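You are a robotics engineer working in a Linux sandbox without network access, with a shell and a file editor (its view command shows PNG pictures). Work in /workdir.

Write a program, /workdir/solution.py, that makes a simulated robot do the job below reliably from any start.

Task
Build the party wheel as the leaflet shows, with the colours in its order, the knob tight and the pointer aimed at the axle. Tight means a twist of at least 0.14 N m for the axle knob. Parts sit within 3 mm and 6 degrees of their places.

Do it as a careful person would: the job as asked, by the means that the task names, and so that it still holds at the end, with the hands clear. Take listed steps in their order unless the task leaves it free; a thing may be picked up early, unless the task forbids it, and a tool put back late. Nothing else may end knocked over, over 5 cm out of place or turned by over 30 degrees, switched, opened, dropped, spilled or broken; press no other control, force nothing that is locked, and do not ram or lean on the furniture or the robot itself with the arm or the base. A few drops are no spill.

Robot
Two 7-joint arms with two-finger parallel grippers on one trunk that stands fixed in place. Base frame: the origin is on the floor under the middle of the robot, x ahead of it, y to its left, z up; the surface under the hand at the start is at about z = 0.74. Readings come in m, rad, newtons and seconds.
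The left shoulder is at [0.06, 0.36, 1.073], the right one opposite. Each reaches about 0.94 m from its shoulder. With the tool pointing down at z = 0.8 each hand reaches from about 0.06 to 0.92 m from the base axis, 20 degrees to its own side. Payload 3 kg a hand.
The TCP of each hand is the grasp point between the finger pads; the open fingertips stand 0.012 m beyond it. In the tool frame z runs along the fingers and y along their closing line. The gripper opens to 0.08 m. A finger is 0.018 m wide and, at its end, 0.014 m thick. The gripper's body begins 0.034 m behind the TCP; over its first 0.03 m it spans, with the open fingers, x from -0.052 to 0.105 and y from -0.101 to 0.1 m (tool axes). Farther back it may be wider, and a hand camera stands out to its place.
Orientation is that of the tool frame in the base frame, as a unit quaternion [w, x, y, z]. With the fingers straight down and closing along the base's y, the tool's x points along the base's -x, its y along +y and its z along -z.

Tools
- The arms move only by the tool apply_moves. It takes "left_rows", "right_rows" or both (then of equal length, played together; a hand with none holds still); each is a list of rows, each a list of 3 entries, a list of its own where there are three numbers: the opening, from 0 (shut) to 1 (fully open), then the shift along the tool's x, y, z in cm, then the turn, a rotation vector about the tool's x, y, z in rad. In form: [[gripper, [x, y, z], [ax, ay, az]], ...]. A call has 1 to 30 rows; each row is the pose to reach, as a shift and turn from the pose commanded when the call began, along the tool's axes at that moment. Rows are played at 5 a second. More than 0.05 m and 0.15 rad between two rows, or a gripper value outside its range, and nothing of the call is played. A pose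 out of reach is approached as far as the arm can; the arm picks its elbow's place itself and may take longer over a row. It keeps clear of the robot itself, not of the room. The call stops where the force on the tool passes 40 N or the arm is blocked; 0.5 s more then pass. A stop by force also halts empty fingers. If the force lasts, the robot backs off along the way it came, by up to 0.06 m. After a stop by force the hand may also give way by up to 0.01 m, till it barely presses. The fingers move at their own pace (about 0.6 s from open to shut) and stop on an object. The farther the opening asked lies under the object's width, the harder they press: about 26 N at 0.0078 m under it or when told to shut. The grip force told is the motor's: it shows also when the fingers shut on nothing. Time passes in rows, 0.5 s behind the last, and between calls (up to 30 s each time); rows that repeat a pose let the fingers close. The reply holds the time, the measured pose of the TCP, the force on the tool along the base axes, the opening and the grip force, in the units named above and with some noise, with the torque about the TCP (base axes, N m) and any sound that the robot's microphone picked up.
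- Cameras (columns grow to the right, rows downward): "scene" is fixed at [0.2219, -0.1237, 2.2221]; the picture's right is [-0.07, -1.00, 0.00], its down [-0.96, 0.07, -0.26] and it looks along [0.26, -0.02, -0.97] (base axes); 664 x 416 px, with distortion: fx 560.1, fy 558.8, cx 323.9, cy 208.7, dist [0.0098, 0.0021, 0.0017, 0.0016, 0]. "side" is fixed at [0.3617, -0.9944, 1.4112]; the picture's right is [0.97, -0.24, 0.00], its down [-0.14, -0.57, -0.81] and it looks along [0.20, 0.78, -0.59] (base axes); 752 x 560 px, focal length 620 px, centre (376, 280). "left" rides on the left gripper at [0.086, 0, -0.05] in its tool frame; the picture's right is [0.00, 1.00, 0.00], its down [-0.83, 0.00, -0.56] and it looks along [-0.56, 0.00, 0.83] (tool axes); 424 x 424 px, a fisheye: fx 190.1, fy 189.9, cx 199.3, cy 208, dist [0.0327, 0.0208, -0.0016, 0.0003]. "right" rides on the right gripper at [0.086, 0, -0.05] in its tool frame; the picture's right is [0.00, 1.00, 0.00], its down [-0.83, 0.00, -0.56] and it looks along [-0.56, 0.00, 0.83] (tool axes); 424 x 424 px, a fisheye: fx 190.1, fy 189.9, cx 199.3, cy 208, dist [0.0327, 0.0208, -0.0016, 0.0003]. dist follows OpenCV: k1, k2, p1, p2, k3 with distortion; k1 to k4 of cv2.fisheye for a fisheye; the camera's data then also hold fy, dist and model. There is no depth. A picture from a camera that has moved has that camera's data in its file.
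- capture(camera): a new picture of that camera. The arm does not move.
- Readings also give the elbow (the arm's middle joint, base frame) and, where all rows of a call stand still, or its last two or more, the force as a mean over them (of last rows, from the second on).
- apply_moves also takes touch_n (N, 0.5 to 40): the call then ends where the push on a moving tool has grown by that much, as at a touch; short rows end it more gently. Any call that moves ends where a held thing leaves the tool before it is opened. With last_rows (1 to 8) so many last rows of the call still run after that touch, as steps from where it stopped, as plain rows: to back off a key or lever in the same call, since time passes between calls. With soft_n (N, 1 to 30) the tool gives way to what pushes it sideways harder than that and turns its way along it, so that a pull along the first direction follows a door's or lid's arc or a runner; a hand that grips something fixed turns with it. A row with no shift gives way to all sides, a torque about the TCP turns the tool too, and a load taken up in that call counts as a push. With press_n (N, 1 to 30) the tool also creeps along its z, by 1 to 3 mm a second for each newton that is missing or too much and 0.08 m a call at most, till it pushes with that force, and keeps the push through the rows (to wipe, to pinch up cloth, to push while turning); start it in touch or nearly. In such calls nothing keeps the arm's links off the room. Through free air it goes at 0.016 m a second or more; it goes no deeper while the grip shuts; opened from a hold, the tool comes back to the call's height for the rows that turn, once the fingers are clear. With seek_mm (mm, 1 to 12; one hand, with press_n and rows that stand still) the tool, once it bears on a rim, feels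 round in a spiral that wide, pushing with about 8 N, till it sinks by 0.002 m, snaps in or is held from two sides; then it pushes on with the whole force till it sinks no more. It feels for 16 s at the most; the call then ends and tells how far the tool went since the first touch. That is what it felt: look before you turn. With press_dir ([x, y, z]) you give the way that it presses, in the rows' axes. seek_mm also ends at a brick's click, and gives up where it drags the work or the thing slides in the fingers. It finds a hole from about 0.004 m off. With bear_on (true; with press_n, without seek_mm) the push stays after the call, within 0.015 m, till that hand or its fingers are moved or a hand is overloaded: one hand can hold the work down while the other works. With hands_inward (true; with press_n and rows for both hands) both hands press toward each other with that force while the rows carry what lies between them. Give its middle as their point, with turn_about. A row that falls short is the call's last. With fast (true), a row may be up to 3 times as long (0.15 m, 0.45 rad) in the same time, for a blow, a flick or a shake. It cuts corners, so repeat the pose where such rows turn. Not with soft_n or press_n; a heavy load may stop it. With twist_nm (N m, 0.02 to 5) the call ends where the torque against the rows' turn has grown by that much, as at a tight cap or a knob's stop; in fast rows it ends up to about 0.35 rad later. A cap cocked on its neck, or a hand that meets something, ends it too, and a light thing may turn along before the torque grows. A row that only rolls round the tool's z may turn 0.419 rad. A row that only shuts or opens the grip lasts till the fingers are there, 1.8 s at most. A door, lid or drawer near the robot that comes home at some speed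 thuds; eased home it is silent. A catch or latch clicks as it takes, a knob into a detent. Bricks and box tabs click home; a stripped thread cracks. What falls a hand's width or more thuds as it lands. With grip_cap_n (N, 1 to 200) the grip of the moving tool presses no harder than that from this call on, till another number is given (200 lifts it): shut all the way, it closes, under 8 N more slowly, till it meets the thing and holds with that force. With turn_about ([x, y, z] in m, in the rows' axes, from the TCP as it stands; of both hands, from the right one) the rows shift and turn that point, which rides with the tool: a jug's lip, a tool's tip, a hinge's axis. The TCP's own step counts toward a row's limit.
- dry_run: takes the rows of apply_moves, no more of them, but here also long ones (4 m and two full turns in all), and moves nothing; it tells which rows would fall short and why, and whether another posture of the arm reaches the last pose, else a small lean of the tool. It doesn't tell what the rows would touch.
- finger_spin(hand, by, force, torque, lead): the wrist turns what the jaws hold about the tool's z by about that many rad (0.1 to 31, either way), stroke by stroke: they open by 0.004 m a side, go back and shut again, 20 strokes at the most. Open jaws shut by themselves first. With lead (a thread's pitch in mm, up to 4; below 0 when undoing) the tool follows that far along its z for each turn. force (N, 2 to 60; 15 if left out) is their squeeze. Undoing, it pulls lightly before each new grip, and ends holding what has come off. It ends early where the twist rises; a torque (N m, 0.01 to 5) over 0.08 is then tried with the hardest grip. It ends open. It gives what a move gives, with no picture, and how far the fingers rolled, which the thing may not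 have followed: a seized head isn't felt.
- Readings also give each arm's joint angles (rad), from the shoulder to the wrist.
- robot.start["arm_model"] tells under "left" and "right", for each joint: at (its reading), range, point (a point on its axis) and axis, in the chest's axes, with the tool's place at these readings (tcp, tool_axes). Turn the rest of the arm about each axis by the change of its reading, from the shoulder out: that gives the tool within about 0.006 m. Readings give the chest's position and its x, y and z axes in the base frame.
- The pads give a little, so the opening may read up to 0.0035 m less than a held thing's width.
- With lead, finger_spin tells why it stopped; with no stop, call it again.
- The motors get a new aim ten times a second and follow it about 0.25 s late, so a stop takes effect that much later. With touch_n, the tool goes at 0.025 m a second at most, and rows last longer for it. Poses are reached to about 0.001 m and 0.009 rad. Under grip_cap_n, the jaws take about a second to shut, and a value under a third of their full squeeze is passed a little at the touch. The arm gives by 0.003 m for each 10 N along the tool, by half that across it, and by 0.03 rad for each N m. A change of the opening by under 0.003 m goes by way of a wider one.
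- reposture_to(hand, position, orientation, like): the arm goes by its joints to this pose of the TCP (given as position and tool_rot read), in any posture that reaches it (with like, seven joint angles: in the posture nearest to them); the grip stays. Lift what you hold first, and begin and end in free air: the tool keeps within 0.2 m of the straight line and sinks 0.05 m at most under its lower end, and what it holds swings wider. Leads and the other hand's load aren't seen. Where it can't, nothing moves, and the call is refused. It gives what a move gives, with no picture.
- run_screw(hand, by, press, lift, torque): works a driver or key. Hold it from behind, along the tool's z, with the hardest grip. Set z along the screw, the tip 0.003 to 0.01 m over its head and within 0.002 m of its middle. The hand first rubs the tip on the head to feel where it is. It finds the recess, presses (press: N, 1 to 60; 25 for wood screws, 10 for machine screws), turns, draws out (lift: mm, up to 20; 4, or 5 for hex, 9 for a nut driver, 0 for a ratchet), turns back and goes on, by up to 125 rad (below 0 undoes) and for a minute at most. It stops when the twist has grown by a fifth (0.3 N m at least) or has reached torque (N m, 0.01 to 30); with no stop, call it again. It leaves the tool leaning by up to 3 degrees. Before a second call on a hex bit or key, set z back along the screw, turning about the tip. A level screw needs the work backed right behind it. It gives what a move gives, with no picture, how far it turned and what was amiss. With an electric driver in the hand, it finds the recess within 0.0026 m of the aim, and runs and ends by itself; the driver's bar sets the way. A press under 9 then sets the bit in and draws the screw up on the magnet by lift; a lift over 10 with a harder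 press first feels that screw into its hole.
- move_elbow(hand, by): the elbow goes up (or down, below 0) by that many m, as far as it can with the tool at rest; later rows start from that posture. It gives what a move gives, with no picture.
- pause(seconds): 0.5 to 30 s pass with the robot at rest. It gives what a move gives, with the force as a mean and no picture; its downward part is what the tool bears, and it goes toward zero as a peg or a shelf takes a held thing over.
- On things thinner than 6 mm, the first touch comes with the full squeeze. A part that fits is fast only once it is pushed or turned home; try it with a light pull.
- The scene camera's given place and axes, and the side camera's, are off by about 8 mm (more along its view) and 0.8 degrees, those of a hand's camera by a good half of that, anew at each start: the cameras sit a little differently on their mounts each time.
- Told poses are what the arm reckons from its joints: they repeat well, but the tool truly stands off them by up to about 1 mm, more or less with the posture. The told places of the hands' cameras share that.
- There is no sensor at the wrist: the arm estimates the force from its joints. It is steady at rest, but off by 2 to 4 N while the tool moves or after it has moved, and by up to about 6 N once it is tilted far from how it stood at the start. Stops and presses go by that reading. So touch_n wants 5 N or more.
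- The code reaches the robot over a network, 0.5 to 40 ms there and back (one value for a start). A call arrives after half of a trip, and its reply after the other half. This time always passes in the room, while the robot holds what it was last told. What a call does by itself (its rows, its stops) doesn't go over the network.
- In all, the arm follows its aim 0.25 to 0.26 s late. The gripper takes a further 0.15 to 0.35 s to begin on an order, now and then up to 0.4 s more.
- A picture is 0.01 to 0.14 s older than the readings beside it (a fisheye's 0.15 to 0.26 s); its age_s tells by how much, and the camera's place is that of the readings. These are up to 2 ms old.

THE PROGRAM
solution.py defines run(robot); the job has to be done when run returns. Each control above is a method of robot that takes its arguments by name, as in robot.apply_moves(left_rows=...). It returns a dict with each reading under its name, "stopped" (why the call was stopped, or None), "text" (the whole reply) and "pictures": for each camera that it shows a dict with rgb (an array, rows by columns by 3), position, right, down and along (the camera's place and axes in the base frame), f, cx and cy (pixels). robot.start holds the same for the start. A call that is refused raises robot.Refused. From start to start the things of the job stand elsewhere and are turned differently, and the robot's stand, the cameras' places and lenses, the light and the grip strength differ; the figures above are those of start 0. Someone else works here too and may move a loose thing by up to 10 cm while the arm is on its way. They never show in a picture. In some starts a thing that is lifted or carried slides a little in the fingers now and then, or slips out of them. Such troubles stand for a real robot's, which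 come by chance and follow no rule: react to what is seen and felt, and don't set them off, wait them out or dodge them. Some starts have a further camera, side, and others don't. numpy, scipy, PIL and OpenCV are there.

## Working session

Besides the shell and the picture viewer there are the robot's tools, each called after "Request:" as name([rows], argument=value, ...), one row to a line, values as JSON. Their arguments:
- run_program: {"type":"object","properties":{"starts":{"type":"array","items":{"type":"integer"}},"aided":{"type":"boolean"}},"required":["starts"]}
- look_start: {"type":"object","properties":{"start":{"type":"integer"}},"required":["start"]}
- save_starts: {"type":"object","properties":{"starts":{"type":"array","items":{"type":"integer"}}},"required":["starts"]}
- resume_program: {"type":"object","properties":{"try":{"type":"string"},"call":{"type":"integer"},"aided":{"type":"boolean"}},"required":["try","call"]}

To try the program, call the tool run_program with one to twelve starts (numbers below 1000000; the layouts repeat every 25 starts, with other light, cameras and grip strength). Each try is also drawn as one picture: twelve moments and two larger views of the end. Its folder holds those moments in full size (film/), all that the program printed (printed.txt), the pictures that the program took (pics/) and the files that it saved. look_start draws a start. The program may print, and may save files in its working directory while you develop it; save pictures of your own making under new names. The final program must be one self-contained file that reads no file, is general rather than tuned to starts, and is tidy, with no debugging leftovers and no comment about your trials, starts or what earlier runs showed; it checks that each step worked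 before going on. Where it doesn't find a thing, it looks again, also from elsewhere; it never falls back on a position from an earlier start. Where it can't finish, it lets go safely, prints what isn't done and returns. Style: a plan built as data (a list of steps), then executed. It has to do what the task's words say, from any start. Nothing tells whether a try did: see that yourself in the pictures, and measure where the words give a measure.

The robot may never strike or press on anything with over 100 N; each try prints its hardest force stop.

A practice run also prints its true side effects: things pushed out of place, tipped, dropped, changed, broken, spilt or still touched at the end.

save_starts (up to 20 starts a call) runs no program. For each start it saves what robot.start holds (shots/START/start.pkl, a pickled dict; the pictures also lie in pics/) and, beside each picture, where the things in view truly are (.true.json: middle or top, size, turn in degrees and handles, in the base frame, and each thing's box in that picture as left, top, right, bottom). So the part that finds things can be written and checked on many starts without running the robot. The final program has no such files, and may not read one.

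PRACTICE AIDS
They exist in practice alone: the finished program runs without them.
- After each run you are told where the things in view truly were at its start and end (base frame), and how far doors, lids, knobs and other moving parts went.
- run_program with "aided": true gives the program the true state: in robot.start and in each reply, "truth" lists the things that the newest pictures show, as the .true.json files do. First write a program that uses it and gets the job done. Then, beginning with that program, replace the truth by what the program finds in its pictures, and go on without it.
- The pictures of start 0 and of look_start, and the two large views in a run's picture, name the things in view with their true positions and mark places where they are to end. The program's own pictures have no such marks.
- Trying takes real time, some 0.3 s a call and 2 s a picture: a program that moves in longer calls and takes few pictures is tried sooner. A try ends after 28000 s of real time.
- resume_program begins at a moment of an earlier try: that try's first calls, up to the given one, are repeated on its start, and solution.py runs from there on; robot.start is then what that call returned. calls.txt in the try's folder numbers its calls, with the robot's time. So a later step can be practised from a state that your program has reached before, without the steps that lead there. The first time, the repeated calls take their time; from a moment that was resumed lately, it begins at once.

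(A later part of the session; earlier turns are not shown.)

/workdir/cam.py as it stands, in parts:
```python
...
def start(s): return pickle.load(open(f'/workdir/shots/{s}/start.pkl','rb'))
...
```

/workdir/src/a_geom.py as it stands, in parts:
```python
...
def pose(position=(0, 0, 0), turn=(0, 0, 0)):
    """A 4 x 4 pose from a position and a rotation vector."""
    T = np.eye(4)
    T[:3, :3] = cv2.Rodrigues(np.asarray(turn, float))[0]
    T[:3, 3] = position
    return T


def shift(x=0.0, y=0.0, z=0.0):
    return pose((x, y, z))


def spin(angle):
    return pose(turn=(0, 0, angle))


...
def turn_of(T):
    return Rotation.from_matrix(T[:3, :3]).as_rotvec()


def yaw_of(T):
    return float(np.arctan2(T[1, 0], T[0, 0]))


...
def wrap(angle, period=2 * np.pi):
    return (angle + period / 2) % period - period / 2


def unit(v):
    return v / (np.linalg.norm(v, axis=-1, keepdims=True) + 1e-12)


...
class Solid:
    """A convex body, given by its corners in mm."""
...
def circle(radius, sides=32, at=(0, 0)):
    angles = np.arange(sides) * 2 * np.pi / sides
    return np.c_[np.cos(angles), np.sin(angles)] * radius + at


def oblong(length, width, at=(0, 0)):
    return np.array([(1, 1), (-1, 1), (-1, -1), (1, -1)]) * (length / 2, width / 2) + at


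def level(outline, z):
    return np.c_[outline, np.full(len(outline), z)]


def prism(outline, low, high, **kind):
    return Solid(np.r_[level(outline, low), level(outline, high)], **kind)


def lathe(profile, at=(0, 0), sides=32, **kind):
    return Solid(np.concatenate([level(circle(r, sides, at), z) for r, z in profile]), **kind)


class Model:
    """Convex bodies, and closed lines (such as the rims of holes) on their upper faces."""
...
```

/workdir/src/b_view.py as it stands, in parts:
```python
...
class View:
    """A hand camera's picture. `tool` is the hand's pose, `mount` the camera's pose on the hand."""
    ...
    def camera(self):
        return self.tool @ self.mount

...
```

View /workdir/v/a.png

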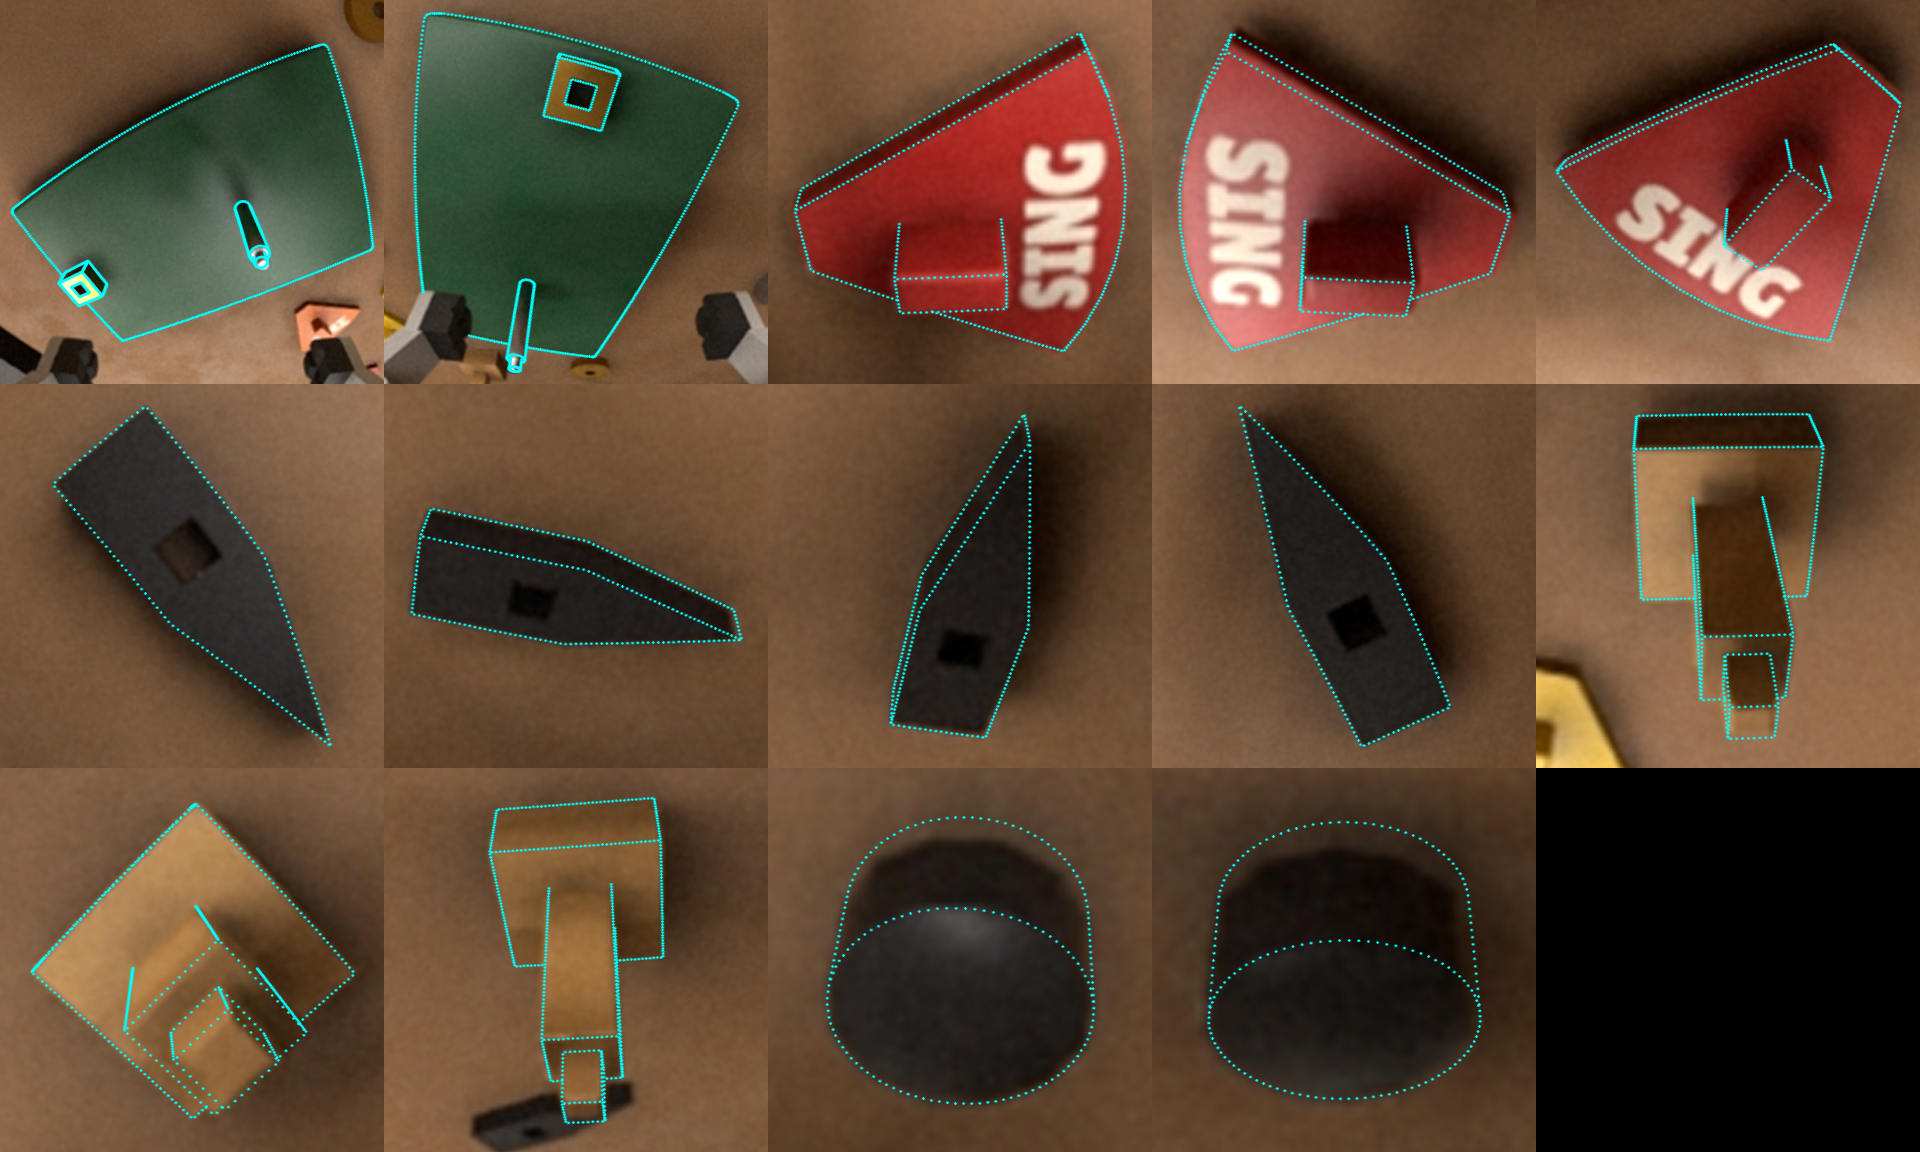

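```bash
cd /workdir; cat > src/a_parts.py <<'E'


# ---------------------------------------------------------------- the parts (mm, z up from each one's foot)

def rounded_board(length, width, height, radius):
    rings = []
    for angle in np.radians([0, 30, 60, 90]):
        bulge, rise = radius * np.cos(angle), radius * np.sin(angle)
        outline = (oblong(length - 2 * radius, width - 2 * radius)[:, None] + circle(bulge, 12)).reshape(-1, 2)
        rings += [level(outline, radius - rise), level(outline, height - radius + rise)]
    return Solid(np.concatenate(rings).round(6), weight=0.6)


SIXTHS = [spin(k * np.pi / 3) for k in range(6)]
AXLE_X, SOCKET_X, BUSH_RADIUS, POCKET_RADIUS = -30.6, 96.2, 91.7, 48.5
BUSHES = circle(BUSH_RADIUS, 6)
WEDGE_ARC = np.radians(np.linspace(-28, 28, 9))

PLINTH = Model([rounded_board(229.6, 148.8, 18, 3), prism(oblong(24.1, 24.1, (SOCKET_X, 0)), 18, 32, creases=1),
                lathe([(4.8, 18), (4.8, 72)], (AXLE_X, 0), 16, weight=0.5),
                lathe([(3, 72), (3, 80)], (AXLE_X, 0), 16, weight=0.5)],
               [level(oblong(10.3, 10.3, (SOCKET_X, 0)), 32)], spacing=1.5)
RING = Model([lathe([(19.9, 0), (19.9, 10)], creases=1)], [level(circle(5.25), 10)])
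DISC = Model([lathe([(99.8, 0), (99.8, 9)], sides=96, creases=0.3), lathe([(16, 9), (16, 36)], creases=0.7),
              *[lathe([(6.8, 9), (6.8, 21)], at, 16, creases=0.7) for at in BUSHES]],
             [level(circle(5.2), 36), *[level(circle(4, 16, at), 21) for at in BUSHES]], spacing=2)
WEDGE = Model([prism(np.r_[np.c_[78.8 * np.cos(WEDGE_ARC) - POCKET_RADIUS, 78.8 * np.sin(WEDGE_ARC)],
                           [(-30.3, 7.7), (-30.3, -7.7)]], 0, 7),
               prism(oblong(18.3, 8.8, (-2, 0)), 7, 21.7, weight=0.6, creases=0.7)])
PEG = Model([lathe([(5.8, 11), (5.8, 27), (5, 30), (2.9, 32), (0.2, 32.7)], sides=16, creases=0),
             lathe([(2.8, 0), (2.8, 11)], sides=12, creases=0)], spacing=0.7)
WASHER = Model([lathe([(19, 0), (19, 8)], creases=1)], [level(circle(5.4), 8)])
KNOB = Model([lathe([(14.7, 4), (14.7, 17.2), (11, 19.6), (5, 21.3)], creases=0),
              lathe([(7, 0), (7, 4)], weight=0)])
POST = Model([prism(oblong(15.4, 15.4), 12, 58, creases=1), prism(oblong(7.8, 7.8), 58, 70, creases=1),
              prism(oblong(9.8, 9.8), 0, 12, creases=1)])
STAND = Model([prism(oblong(40.1, 40.1), 0, 17.4, creases=1)])
POINTER = Model([prism(np.array([(-23, 10), (-23, -10), (8.3, 10), (8.3, -10), (45.4, 0)]), 0, 10, creases=0.2)],
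                [level(oblong(8.3, 8.3), 10)])
E
cat > src/c_arm.py <<'E'


# ---------------------------------------------------------------- the arms

DOWN = np.diag([-1.0, 1.0, -1.0, 1.0])
FULL_WIDTH = 0.08
ARM_LENGTH, WRIST_OFFSET, WRIST_TO_TOOL = 0.7194, 0.088, 0.207
ROLL_RANGE = (-1.8, 3.35)


class Trouble(Exception):
    """A step did not go as it should."""


class Hand:
    """One arm with its gripper and its camera."""

    def __init__(self, robot, readings, name):
        self.robot, self.readings, self.name = robot, readings, name
        self.side = 1 if name == "left" else -1
        chest = np.asarray(robot.start["chest position"])
        self.shoulder = chest + robot.start["arm_model"][name]["point"][0]
        self.mount = NOMINAL_MOUNT
        self.offset = np.zeros(3)
        self.opening = FULL_WIDTH

    def reading(self, what):
        return np.asarray(self.readings[f"{self.name}_{what}"], float)

    @property
    def width(self):
        return float(self.reading("width"))

    @property
    def tool(self):
        w, x, y, z = self.reading("tool_rot")
        return pose(self.reading("position") + self.offset, Rotation.from_quat([x, y, z, w]).as_rotvec())

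    def call(self, control, **arguments):
        try:
            reply = getattr(self.robot, control)(**arguments)
        except self.robot.Refused as refusal:
            raise Trouble(f"{control} was refused: {refusal}") from refusal
        self.readings.update(reply)
        return reply

    def look(self):
        picture = self.call("capture", camera=self.name)["pictures"][self.name]
        view = View(picture, self.width, self.mount)
        self.offset = view.tool[:3, 3] - self.reading("position")
        return view

    def bearing(self, position):
        return np.arctan2(position[1] - self.shoulder[1], position[0] - self.shoulder[0])

    def split(self, T):
        """A tool pose as position, lean (a level rotation vector) and the wrist's roll."""
        axis = np.cross(-UP, T[:3, 2])
        lean = unit(axis) * np.arctan2(np.linalg.norm(axis), -T[2, 2])
        roll = self.side * (self.bearing(T[:3, 3]) - yaw_of(pose(turn=-lean) @ T @ DOWN))
        middle = np.mean(ROLL_RANGE)
        return np.r_[T[:3, 3], lean[:2], middle + wrap(roll - middle)]

    def join(self, q):
        return pose(q[:3], (q[3], q[4], 0)) @ spin(self.bearing(q) - self.side * q[5]) @ DOWN

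    def slack(self, T):
        """How much farther the arm could stretch in this pose; negative where it can't get there."""
        if not ROLL_RANGE[0] < self.split(T)[5] < ROLL_RANGE[1]:
            return -1.0
        reach = T[:3, 3] - WRIST_TO_TOOL * T[:3, 2] - self.shoulder
        lengthwise = reach @ T[:3, 2]
        sideways = np.linalg.norm(reach - lengthwise * T[:3, 2]) - WRIST_OFFSET
        return ARM_LENGTH - float(np.hypot(lengthwise, sideways))

    def route(self, stations, stride=0.045, start=None):
        """Poses a row apart that lead through the stations, without winding up the wrist."""
        here, poses = self.split(self.tool if start is None else start), []
        for station in stations:
            there = self.split(station)
            turn = np.linalg.norm(there[3:5] - here[3:5]) + abs(
                self.bearing(there) - self.bearing(here) - self.side * (there[5] - here[5]))
            count = int(max(np.linalg.norm(there[:3] - here[:3]) / stride, turn / 0.125)) + 1
            poses += [self.join(here + (there - here) * (k + 1) / count) for k in range(count)]
            here = there
        return poses

    def rows(self, poses):
        steps = [inv(self.tool) @ T for T in poses]
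        return {f"{self.name}_rows": [[self.opening / FULL_WIDTH, (100 * S[:3, 3]).tolist(), turn_of(S).tolist()]
                                      for S in steps]}

    def play(self, poses, **options):
        return self.call("apply_moves", **self.rows(poses), **options)

    def move(self, *stations, stride=0.045, **options):
        """Go through the stations; returns why the arm stopped early, or None."""
        poses = self.route(stations, stride)
        calls = -(-len(poses) // 22)
        for part in np.array_split(np.array(poses), calls):
            stopped = self.play(part, **options)["stopped"]
            if stopped:
                return stopped
        return None

    def grip(self, opening, **options):
        self.opening = opening
        return self.play([self.tool], **options)
E
cat > mk.sh <<'E'
#!/bin/bash
# build solution.py from the parts, plus an optional test harness
cd /workdir; cat src/[a-w]_*.py $1 > solution.py
E
chmod +x mk.sh
cat > x1.py <<'E'

def run(robot):
    np.set_printoptions(suppress=True,precision=4,linewidth=200)
    rd=dict(robot.start); L,R=Hand(robot,rd,'left'),Hand(robot,rd,'right')
    R.move(shift(.35,-.55,1.0)@DOWN)
    h=L
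    h.move(shift(.42,.45,.9)@DOWN)
    for k in range(4):
        h.play([h.tool]); print('settle',h.reading('position'))
    for d in (.0003,.0003,.0003,.0003,-.0003,-.0003,-.0003,-.0003,.001,-.001):
        h.play([shift(d)@h.tool]); print('step',d,h.reading('position'))
    r=robot.dry_run(**h.rows(h.route([shift(.95,.3,.8)@DOWN],0.2))); print(r)
    r=robot.dry_run(**h.rows(h.route([shift(.6,.3,.8)@DOWN],0.2))); print(r)
    h.grip(0.02)
    for sgn in (1,-1):
        for lean in ((0,15,22,30,45,60,75,90) if sgn>0 else (20,30,45,60,75,88)):
            # lean about the x axis so that the hand stays over the free strip
            T=pose((.37,.25,.9),(-np.radians(lean),0,0))@spin(-sgn*np.pi/2)@DOWN
            s=h.move(T)
            s=s or h.move(shift(z=-.07 if lean>45 else -.1)@T)
            s2=h.move(shift(z=-.17)@T,touch_n=6)
            print('lean',sgn,lean,'x up',h.tool[2,0].round(2),'z',h.reading('position'),s,s2,h.reading('contact_force'),h.reading('joint angles'))
            if lean==0: print(rd['text'])
            if lean in (45,90,88): robot.capture(camera='side')
            h.move(T)
        h.move(shift(.42,.3,.95)@DOWN)
E
./mk.sh x1.py
```

```text
(no output)
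```

Request:
run_program(starts=[23], aided=true)

```text
start 23: the program ran to its end; ended at 117 s after 81 calls; force stops 6, the hardest at 40 N; side effects: none; picture: runs/006_start23/film.png
truly, at the start (base frame, m): wheel plinth middle [0.606, -0.205, 0.78], turned -89.0 degrees; bearing ring middle [0.817, -0.263, 0.745], turned -123.0 degrees; wheel disc middle [0.651, 0.103, 0.758], turned -178.0 degrees; red wedge middle [0.494, -0.589, 0.751], turned 160.0 degrees; wheel peg middle [0.715, -0.091, 0.756], turned 116.0 degrees; yellow wedge middle [0.527, -0.403, 0.751], turned -37.0 degrees; wheel peg middle [0.786, 0.054, 0.756], turned 138.0 degrees; blue wedge middle [0.647, -0.41, 0.751], turned -141.0 degrees; wheel peg middle [0.894, 0.241, 0.756], turned -177.0 degrees; orange wedge middle [0.575, -0.775, 0.751], turned -169.0 degrees; wheel peg middle [0.809, -0.081, 0.756], turned 7.0 degrees; green wedge middle [0.728, -0.579, 0.751], turned -107.0 degrees; wheel peg middle [0.885, -0.175, 0.756], turned -108.0 degrees; purple wedge middle [0.611, -0.558, 0.751], turned -122.0 degrees; wheel peg middle [0.562, -0.048, 0.756], turned -9.0 degrees; hub washer middle [0.733, -0.183, 0.744], turned 172.0 degrees
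truly, at the end (base frame, m): wheel plinth middle [0.606, -0.205, 0.78], turned -89.0 degrees; bearing ring middle [0.817, -0.263, 0.745], turned -123.0 degrees; wheel disc middle [0.651, 0.103, 0.758], turned -178.0 degrees; red wedge middle [0.494, -0.589, 0.751], turned 160.0 degrees; wheel peg middle [0.715, -0.091, 0.756], turned 116.0 degrees; yellow wedge middle [0.527, -0.403, 0.751], turned -37.0 degrees; wheel peg middle [0.786, 0.054, 0.756], turned 138.0 degrees; blue wedge middle [0.647, -0.41, 0.751], turned -141.0 degrees; wheel peg middle [0.894, 0.241, 0.756], turned -177.0 degrees; orange wedge middle [0.575, -0.775, 0.751], turned -169.0 degrees; wheel peg middle [0.809, -0.081, 0.756], turned 7.0 degrees; green wedge middle [0.728, -0.579, 0.751], turned -107.0 degrees; wheel peg middle [0.885, -0.175, 0.756], turned -108.0 degrees; purple wedge middle [0.611, -0.558, 0.751], turned -122.0 degrees; wheel peg middle [0.562, -0.048, 0.756], turned -9.0 degrees; hub washer middle [0.733, -0.183, 0.744], turned 172.0 degrees
nded pose is now the measured one [ 1.  -1.6 -0.3] [ 1.506 -0.579 -1.728  2.861  0.867  0.6   -2.573]
lean 1 75 x up -0.94 z [0.3696 0.2528 0.8728] stopped in row 3 (left hand): the arm was blocked (forearm on something outside); the commanded pose is now the measured one stopped in row 1 (left hand): the arm was blocked (forearm on something outside); the commanded pose is now the measured one [ 3.9  1.  -0.3] [ 1.499 -0.599 -1.812  2.826  0.883  0.787 -2.648]
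lean 1 90 x up -0.97 z [0.3696 0.2519 0.8697] stopped in row 3 (left hand): the arm was blocked (forearm on something outside); the commanded pose is now the measured one stopped in row 1 (left hand): the arm was blocked (forearm on something outside); the commanded pose is now the measured one [ 2.  -2.3  0.1] [ 1.611 -0.59  -1.955  2.784  0.934  0.901 -2.742]
lean -1 20 x up 0.34 z [0.3702 0.2498 0.7548] None stopped in row 2 (left hand): the force on the tool changed by as much as was asked; the commanded pose now lies on the row's line, as far along as the tool got [-0.2 -0.6  1.3] [ 0.408  0.311 -0.01   2.71   1.635  0.325  0.351]
lean -1 30 x up 0.5 z [0.369  0.2503 0.7551] None stopped in row 2 (left hand): the force on the tool passed its limit at 40 N (the readings are from after the stop); the commanded pose is now the measured one [0.9 1.8 1. ] [ 0.447  0.311 -0.168  2.723  1.66   0.553  0.234]
lean -1 45 x up 0.71 z [0.3692 0.2504 0.755 ] None stopped in row 2 (left hand): the force on the tool passed its limit at 40 N (the readings are from after the stop); the commanded pose is now the measured one [ 1.  -1.3  3. ] [ 0.393  0.377 -0.291  2.704  1.614  0.883  0.12 ]
lean -1 60 x up 0.86 z [0.3691 0.2494 0.7623] None stopped in row 3 (left hand): the force on the tool changed by as much as was asked; the commanded pose now lies on the row's line, as far along as the tool got [ 1.2 -1.3  4.3] [ 0.332  0.48  -0.377  2.658  1.55   1.215  0.04 ]
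lean -1 75 x up 0.96 z [0.3695 0.25   0.7781] None stopped in row 2 (left hand): the force on the tool changed by as much as was asked; the commanded pose now lies on the row's line, as far along as the tool got [ 1.4 -2.1  1. ] [ 0.244  0.592 -0.407  2.594  1.478  1.522 -0.03 ]
lean -1 88 x up 1.0 z [0.3695 0.2496 0.7903] None stopped in row 2 (left hand): the force on the tool changed by as much as was asked; the commanded pose now lies on the row's line, as far along as the tool got [1.2 0.2 0.9] [ 0.155  0.719 -0.386  2.508  1.415  1.777 -0.086]
```

```bash
cd /workdir && ls && cat runs/006_start23/printed.txt | cut -c1-600 | head -120
```

```text
__pycache__
cam.py
dev.py
m10.pkl
m10b.pkl
mk.sh
pics
runs
shots
solution.py
src
start0
t1.py
t2.py
t3.py
t4.py
t5.py
t6.py
v
x1.py
xlib.py
settle [0.4202 0.4501 0.8999]
settle [0.4202 0.4501 0.8998]
settle [0.4202 0.4501 0.8999]
settle [0.4202 0.4501 0.8999]
step 0.0003 [0.4202 0.4501 0.8999]
step 0.0003 [0.4213 0.45   0.8998]
step 0.0003 [0.4213 0.4508 0.9   ]
step 0.0003 [0.4212 0.4503 0.9   ]
step -0.0003 [0.4212 0.4503 0.9   ]
step -0.0003 [0.4212 0.4504 0.9   ]
step -0.0003 [0.4212 0.4504 0.9   ]
step -0.0003 [0.4203 0.4509 0.9   ]
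step 0.001 [0.4217 0.4504 0.8999]
step -0.001 [0.4205 0.4506 0.9   ]
{'stopped': None, 'text': 'left hand would fall short: row 3 (row 3: the arm is stretched; short by 0.091 m and 0.035 rad; no clear posture reaches the last pose from here)', 'left hand would fall short': 'row 3 (row 3: the arm is stretched; short by 0.091 m and 0.035 rad; no clear posture reaches the last pose from here)', 'truth': [{'name': 'wheel plinth', 'centre': [0.606, -0.205, 0.78], 'size': [0.231, 0.15, 0.081], 'yaw': -89.0, 'tilt': 0, 'foot_top_z': [0.74, 0.821]}, {'name': 'bearing ring', 'centre': [0.817, -0.263, 0.745], 'size': [0.04, 0.04, 0.01], 'yaw': -123.0, 'tilt': 0, 'foot_to
{'stopped': None, 'text': 'every row is in reach', 'every row is in reach': '', 'truth': [{'name': 'wheel plinth', 'centre': [0.606, -0.205, 0.78], 'size': [0.231, 0.15, 0.081], 'yaw': -89.0, 'tilt': 0, 'foot_top_z': [0.74, 0.821]}, {'name': 'bearing ring', 'centre': [0.817, -0.263, 0.745], 'size': [0.04, 0.04, 0.01], 'yaw': -123.0, 'tilt': 0, 'foot_top_z': [0.74, 0.75]}, {'name': 'wheel disc', 'centre': [0.651, 0.103, 0.758], 'size': [0.2, 0.2, 0.036], 'yaw': -178.0, 'tilt': 0, 'foot_top_z': [0.74, 0.776]}, {'name': 'red wedge', 'centre': [0.494, -0.589, 0.751], 'size': [0.076, 0.062, 0.022],
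lean 1 0 x up -0.0 z [0.3694 0.2504 0.7527] None stopped in row 2 (left hand): the force on the tool passed its limit at 40 N (the readings are from after the stop); the commanded pose is now the measured one [-0.6 -0.7  3.2] [ 0.398  0.323  0.059  2.855  0.461 -0.042 -1.578]
time: 22.8
left_position: [0.3694, 0.2504, 0.7527]
left_tool_rot: [0.0, 0.707, 0.707, 0.0]
left_contact_force: [-0.6, -0.7, 3.2]
left_torque: [0.02, 0.1, 0.08]
left_width: 0.0205
left_grip_force: 0.1
left_joint angles: [0.398, 0.323, 0.059, 2.855, 0.461, -0.042, -1.578]
left_elbow: [0.2229, 0.2859, 1.3468]
right_position: [0.3501, -0.5497, 0.9997]
right_tool_rot: [0.002, 0.0, 1.0, 0.002]
right_contact_force: [-0.7, 2.2, 0.7]
right_torque: [-0.11, -0.03, 0.14]
right_width: 0.0801
right_grip_force: 0.1
right_joint angles: [-0.264, -0.565, -0.335, 2.791, -0.22, 0.901, -0.41]
right_elbow: [-0.047, -0.3589, 1.3821]
left joints allow a turn about the tool's z of: [3.316, -4.363]
chest position: [0.0003, -0.0, 1.073]
chest axes: [[1.0, 0.0, -0.0003], [0.0, 1.0, 0.0], [0.0003, 0.0, 1.0]]
stops so far: 1, the hardest at 40 N
stopped in row 2 (left hand): the force on the tool passed its limit at 40 N (the readings are from after the stop); the commanded pose is now the measured one
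lean 1 15 x up -0.25 z [0.3703 0.2503 0.7545] None stopped in row 2 (left hand): the force on the tool passed its limit at 40 N (the readings are from after the stop); the commanded pose is now the measured one [ 0.7 -0.4  0.9] [ 2.615 -0.452 -2.37   2.876  0.464 -0.129 -1.85 ]
lean 1 22 x up -0.37 z [0.3701 0.2495 0.7548] None stopped in row 2 (left hand): the force on the tool passed its limit at 40 N (the readings are from after the stop); the commanded pose is now the measured one [ 0.  -0.7  0.8] [ 2.356 -0.574 -2.189  2.868  0.595 -0.143 -2.082]
lean 1 30 x up -0.5 z [0.3699 0.2508 0.7554] None stopped in row 2 (left hand): the force on the tool passed its limit at 40 N (the readings are from after the stop); the commanded pose is now the measured one [ 1.  -0.5  0.4] [ 2.157 -0.691 -2.096  2.848  0.7   -0.096 -2.313]
lean 1 45 x up -0.71 z [0.3707 0.2504 0.7919] None stopped in row 1 (left hand): the arm was blocked; the commanded pose is now the measured one [ 2.9  0.  -0.3] [ 1.848 -0.689 -1.939  2.85   0.822  0.195 -2.536]
lean 1 60 x up -0.86 z [0.3711 0.2542 0.8566] stopped in row 2 (left hand): the arm was blocked; the commanded pose is now the measured one stopped in row 1 (left hand): the arm was blocked (forearm on something outside); the commanded pose is now the measured one [ 1.  -1.6 -0.3] [ 1.506 -0.579 -1.728  2.861  0.867  0.6   -2.573]
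lean 1 75 x up -0.94 z [0.3696 0.2528 0.8728] stopped in row 3 (left hand): the arm was blocked (forearm on something outside); the commanded pose is now the measured one stopped in row 1 (left hand): the arm was blocked (forearm on something outside); the commanded pose is now the measured one [ 3.9  1.  -0.3] [ 1.499 -0.599 -1.812  2.826  0.883  0.787 -2.648]
lean 1 90 x up -0.97 z [0.3696 0.2519 0.8697] stopped in row 3 (left hand): the arm was blocked (forearm on something outside); the commanded pose is now the measured one stopped in row 1 (left hand): the arm was blocked (forearm on something outside); the commanded pose is now the measured one [ 2.  -2.3  0.1] [ 1.611 -0.59  -1.955  2.784  0.934  0.901 -2.742]
lean -1 20 x up 0.34 z [0.3702 0.2498 0.7548] None stopped in row 2 (left hand): the force on the tool changed by as much as was asked; the commanded pose now lies on the row's line, as far along as the tool got [-0.2 -0.6  1.3] [ 0.408  0.311 -0.01   2.71   1.635  0.325  0.351]
lean -1 30 x up 0.5 z [0.369  0.2503 0.7551] None stopped in row 2 (left hand): the force on the tool passed its limit at 40 N (the readings are from after the stop); the commanded pose is now the measured one [0.9 1.8 1. ] [ 0.447  0.311 -0.168  2.723  1.66   0.553  0.234]
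lean -1 45 x up 0.71 z [0.3692 0.2504 0.755 ] None stopped in row 2 (left hand): the force on the tool passed its limit at 40 N (the readings are from after the stop); the commanded pose is now the measured one [ 1.  -1.3  3. ] [ 0.393  0.377 -0.291  2.704  1.614  0.883  0.12 ]
lean -1 60 x up 0.86 z [0.3691 0.2494 0.7623] None stopped in row 3 (left hand): the force on the tool changed by as much as was asked; the commanded pose now lies on the row's line, as far along as the tool got [ 1.2 -1.3  4.3] [ 0.332  0.48  -0.377  2.658  1.55   1.215  0.04 ]
lean -1 75 x up 0.96 z [0.3695 0.25   0.7781] None stopped in row 2 (left hand): the force on the tool changed by as much as was asked; the commanded pose now lies on the row's line, as far along as the tool got [ 1.4 -2.1  1. ] [ 0.244  0.592 -0.407  2.594  1.478  1.522 -0.03 ]
lean -1 88 x up 1.0 z [0.3695 0.2496 0.7903] None stopped in row 2 (left hand): the force on the tool changed by as much as was asked; the commanded pose now lies on the row's line, as far along as the tool got [1.2 0.2 0.9] [ 0.155  0.719 -0.386  2.508  1.415  1.777 -0.086]
```

```bash
cd /workdir && wc -l src/*.py && cat src/a_geom.py src/a_hand.py src/a_parts.py
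```

```text
  167 src/a_geom.py
   18 src/a_hand.py
   39 src/a_parts.py
  142 src/b_view.py
  108 src/c_arm.py
  474 total
import itertools
from dataclasses import dataclass, field

import cv2
import numpy as np
from scipy import ndimage
from scipy.optimize import linear_sum_assignment
from scipy.spatial import ConvexHull
from scipy.spatial.transform import Rotation

MM = 0.001
UP = np.array([0.0, 0.0, 1.0])


# ---------------------------------------------------------------- poses

def pose(position=(0, 0, 0), turn=(0, 0, 0)):
    """A 4 x 4 pose from a position and a rotation vector."""
    T = np.eye(4)
    T[:3, :3] = cv2.Rodrigues(np.asarray(turn, float))[0]
    T[:3, 3] = position
    return T


def shift(x=0.0, y=0.0, z=0.0):
    return pose((x, y, z))


def spin(angle):
    return pose(turn=(0, 0, angle))


def pitch(angle):
    return pose(turn=(0, angle, 0))


def inv(T):
    return np.linalg.inv(T)


def moved(T, points):
    return np.asarray(points) @ T[:3, :3].T + T[:3, 3]


def turn_of(T):
    return Rotation.from_matrix(T[:3, :3]).as_rotvec()


def yaw_of(T):
    return float(np.arctan2(T[1, 0], T[0, 0]))


def tilt_of(T):
    return float(np.arccos(np.clip(T[2, 2], -1, 1)))


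def wrap(angle, period=2 * np.pi):
    return (angle + period / 2) % period - period / 2


def unit(v):
    return v / (np.linalg.norm(v, axis=-1, keepdims=True) + 1e-12)


def apart(A, B):
    """The distance between two poses as seen from above."""
    return float(np.linalg.norm(A[:2, 3] - B[:2, 3]))


# ---------------------------------------------------------------- shapes

def along_edges(starts, ends, spacing):
    """Evenly spaced points on segments, with the index of each point's segment."""
    counts = np.maximum(1, np.round(np.linalg.norm(ends - starts, axis=1) / spacing)).astype(int)
    index = np.repeat(np.arange(len(counts)), counts)
    share = np.concatenate([(np.arange(n) + 0.5) / n for n in counts])
    return starts[index] + share[:, None] * (ends - starts)[index], index


class Solid:
    """A convex body, given by its corners in mm."""

    def __init__(self, corners, weight=1.0, creases=0.5):
        corners = np.asarray(corners, float) * MM
        hull = ConvexHull(corners)
        self.corners = corners[hull.vertices]
        self.planes = hull.equations[np.unique(hull.equations.round(5), axis=0, return_index=True)[1]]
        self.weight, self.creases = weight, creases
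        self.middle = self.corners.mean(0)
        self.radius = np.linalg.norm(self.corners - self.middle, axis=1).max()
        face, k = np.nonzero(hull.neighbors > np.arange(len(hull.neighbors))[:, None])
        one, other = hull.equations[face, :3], hull.equations[hull.neighbors[face, k], :3]
        bent = (one * other).sum(1) < 1 - 1e-6
        self.edges = (corners[hull.simplices[face, (k + 1) % 3]][bent],
                      corners[hull.simplices[face, (k + 2) % 3]][bent], one[bent], other[bent])

    def hides(self, points, eye):
        """Which of the points lie behind this body, seen from the eye."""
        rays = eye - points
        near = np.linalg.norm(np.cross(self.middle - points, unit(rays)), axis=1) < self.radius
        height = points[near] @ self.planes[:, :3].T + self.planes[:, 3] + 0.15 * MM
        rate = rays[near] @ self.planes[:, :3].T + 1e-12
        enter = np.where(rate < 0, -height / rate, 0).max(1, initial=0)
        leave = np.where(rate > 0, -height / rate, 1).min(1, initial=1)
        near[near] = enter < leave
        return near

    def distance(self, points):
        """A lower bound of the points' distance from the body, negative inside it."""
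        return (points @ self.planes[:, :3].T + self.planes[:, 3]).max(-1)


def circle(radius, sides=32, at=(0, 0)):
    angles = np.arange(sides) * 2 * np.pi / sides
    return np.c_[np.cos(angles), np.sin(angles)] * radius + at


def oblong(length, width, at=(0, 0)):
    return np.array([(1, 1), (-1, 1), (-1, -1), (1, -1)]) * (length / 2, width / 2) + at


def level(outline, z):
    return np.c_[outline, np.full(len(outline), z)]


def prism(outline, low, high, **kind):
    return Solid(np.r_[level(outline, low), level(outline, high)], **kind)


def lathe(profile, at=(0, 0), sides=32, **kind):
    return Solid(np.concatenate([level(circle(r, sides, at), z) for r, z in profile]), **kind)


class Model:
    """Convex bodies, and closed lines (such as the rims of holes) on their upper faces."""

    def __init__(self, solids, lines=(), spacing=1.0):
        self.solids = solids
        self.corners = np.concatenate([s.corners for s in solids])
        groups = [(*s.edges, s.weight, s.creases) for s in solids]
        for line in lines:
            up = np.tile(UP, (len(line), 1))
            groups.append((line * MM, np.roll(line, 1, 0) * MM, up, up, 1.0, None))
        columns = []
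        for starts, ends, one, other, weight, creases in groups:
            points, i = along_edges(starts, ends, spacing * MM)
            sharp = np.ones(len(i)) if creases is None else ((one * other).sum(1)[i] < 0.75) * creases
            columns.append((points, unit(ends - starts)[i], one[i], other[i],
                            np.full(len(i), weight), sharp * weight))
        (self.points, self.tangents, self.one, self.other,
         self.rim_weight, self.crease_weight) = map(np.concatenate, zip(*columns))

    def hides(self, points, eye):
        return np.any([s.hides(points, eye) for s in self.solids], axis=0)

    def distance(self, points):
        return np.min([s.distance(points) for s in self.solids], axis=0)

    def outline(self, eye, most):
        """Points on the edges that show from the eye, their tangents and their weights."""
        rays = eye - self.points
        one, other = (self.one * rays).sum(1) > 0, (self.other * rays).sum(1) > 0
        weight = np.where(one != other, self.rim_weight, (one & other) * self.crease_weight)
        i = np.flatnonzero(weight)
        i = i[np.random.default_rng(0).permutation(len(i))[:2 * most]]
        i = i[~self.hides(self.points[i], eye)][:most]
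        return self.points[i], self.tangents[i], weight[i]


# ---------------------------------------------------------------- the hand

def slab(side_view, half_depth, **kind):
    """A body of the hand from its (y, z) outline in the tool frame."""
    return Solid([(x, y, z) for x in (-half_depth, half_depth) for y, z in side_view], **kind)


NOMINAL_MOUNT = shift(0.086, 0, -0.0513) @ pitch(-0.5974) @ spin(np.pi / 2)
FINGER = Model([slab([(0, 9.2), (8.8, 9.2), (0, -6.3), (8.8, -6.3)], 8.75, creases=0),
                slab([(8.8, 9.2), (13.8, 9.2), (8.8, -6.3), (13.8, -6.3)], 8.75, creases=0),
                slab([(7.3, -6.3), (15, -6.3), (17.3, -22), (25.3, -22)], 8.75, creases=0),
                slab([(11.5, -22.5), (25.3, -22.5), (11.5, -33), (25.3, -33)], 8.75, weight=0)], spacing=0.6)


def finger_poses(width):
    return [np.diag([1, side, 1, 1.0]) @ shift(y=width / 2) for side in (1, -1)]


# ---------------------------------------------------------------- the parts (mm, z up from each one's foot)

def rounded_board(length, width, height, radius):
    rings = []
    for angle in np.radians([0, 30, 60, 90]):
        bulge, rise = radius * np.cos(angle), radius * np.sin(angle)
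        outline = (oblong(length - 2 * radius, width - 2 * radius)[:, None] + circle(bulge, 12)).reshape(-1, 2)
        rings += [level(outline, radius - rise), level(outline, height - radius + rise)]
    return Solid(np.concatenate(rings).round(6), weight=0.6)


SIXTHS = [spin(k * np.pi / 3) for k in range(6)]
AXLE_X, SOCKET_X, BUSH_RADIUS, POCKET_RADIUS = -30.6, 96.2, 91.7, 48.5
BUSHES = circle(BUSH_RADIUS, 6)
WEDGE_ARC = np.radians(np.linspace(-28, 28, 9))

PLINTH = Model([rounded_board(229.6, 148.8, 18, 3), prism(oblong(24.1, 24.1, (SOCKET_X, 0)), 18, 32, creases=1),
                lathe([(4.8, 18), (4.8, 72)], (AXLE_X, 0), 16, weight=0.5),
                lathe([(3, 72), (3, 80)], (AXLE_X, 0), 16, weight=0.5)],
               [level(oblong(10.3, 10.3, (SOCKET_X, 0)), 32)], spacing=1.5)
RING = Model([lathe([(19.9, 0), (19.9, 10)], creases=1)], [level(circle(5.25), 10)])
DISC = Model([lathe([(99.8, 0), (99.8, 9)], sides=96, creases=0.3), lathe([(16, 9), (16, 36)], creases=0.7),
              *[lathe([(6.8, 9), (6.8, 21)], at, 16, creases=0.7) for at in BUSHES]],
             [level(circle(5.2), 36), *[level(circle(4, 16, at), 21) for at in BUSHES]], spacing=2)
WEDGE = Model([prism(np.r_[np.c_[78.8 * np.cos(WEDGE_ARC) - POCKET_RADIUS, 78.8 * np.sin(WEDGE_ARC)],
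                           [(-30.3, 7.7), (-30.3, -7.7)]], 0, 7),
               prism(oblong(18.3, 8.8, (-2, 0)), 7, 21.7, weight=0.6, creases=0.7)])
PEG = Model([lathe([(5.8, 11), (5.8, 27), (5, 30), (2.9, 32), (0.2, 32.7)], sides=16, creases=0),
             lathe([(2.8, 0), (2.8, 11)], sides=12, creases=0)], spacing=0.7)
WASHER = Model([lathe([(19, 0), (19, 8)], creases=1)], [level(circle(5.4), 8)])
KNOB = Model([lathe([(14.7, 4), (14.7, 17.2), (11, 19.6), (5, 21.3)], creases=0),
              lathe([(7, 0), (7, 4)], weight=0)])
POST = Model([prism(oblong(15.4, 15.4), 12, 58, creases=1), prism(oblong(7.8, 7.8), 58, 70, creases=1),
              prism(oblong(9.8, 9.8), 0, 12, creases=1)])
STAND = Model([prism(oblong(40.1, 40.1), 0, 17.4, creases=1)])
POINTER = Model([prism(np.array([(-23, 10), (-23, -10), (8.3, 10), (8.3, -10), (45.4, 0)]), 0, 10, creases=0.2)],
                [level(oblong(8.3, 8.3), 10)])
```

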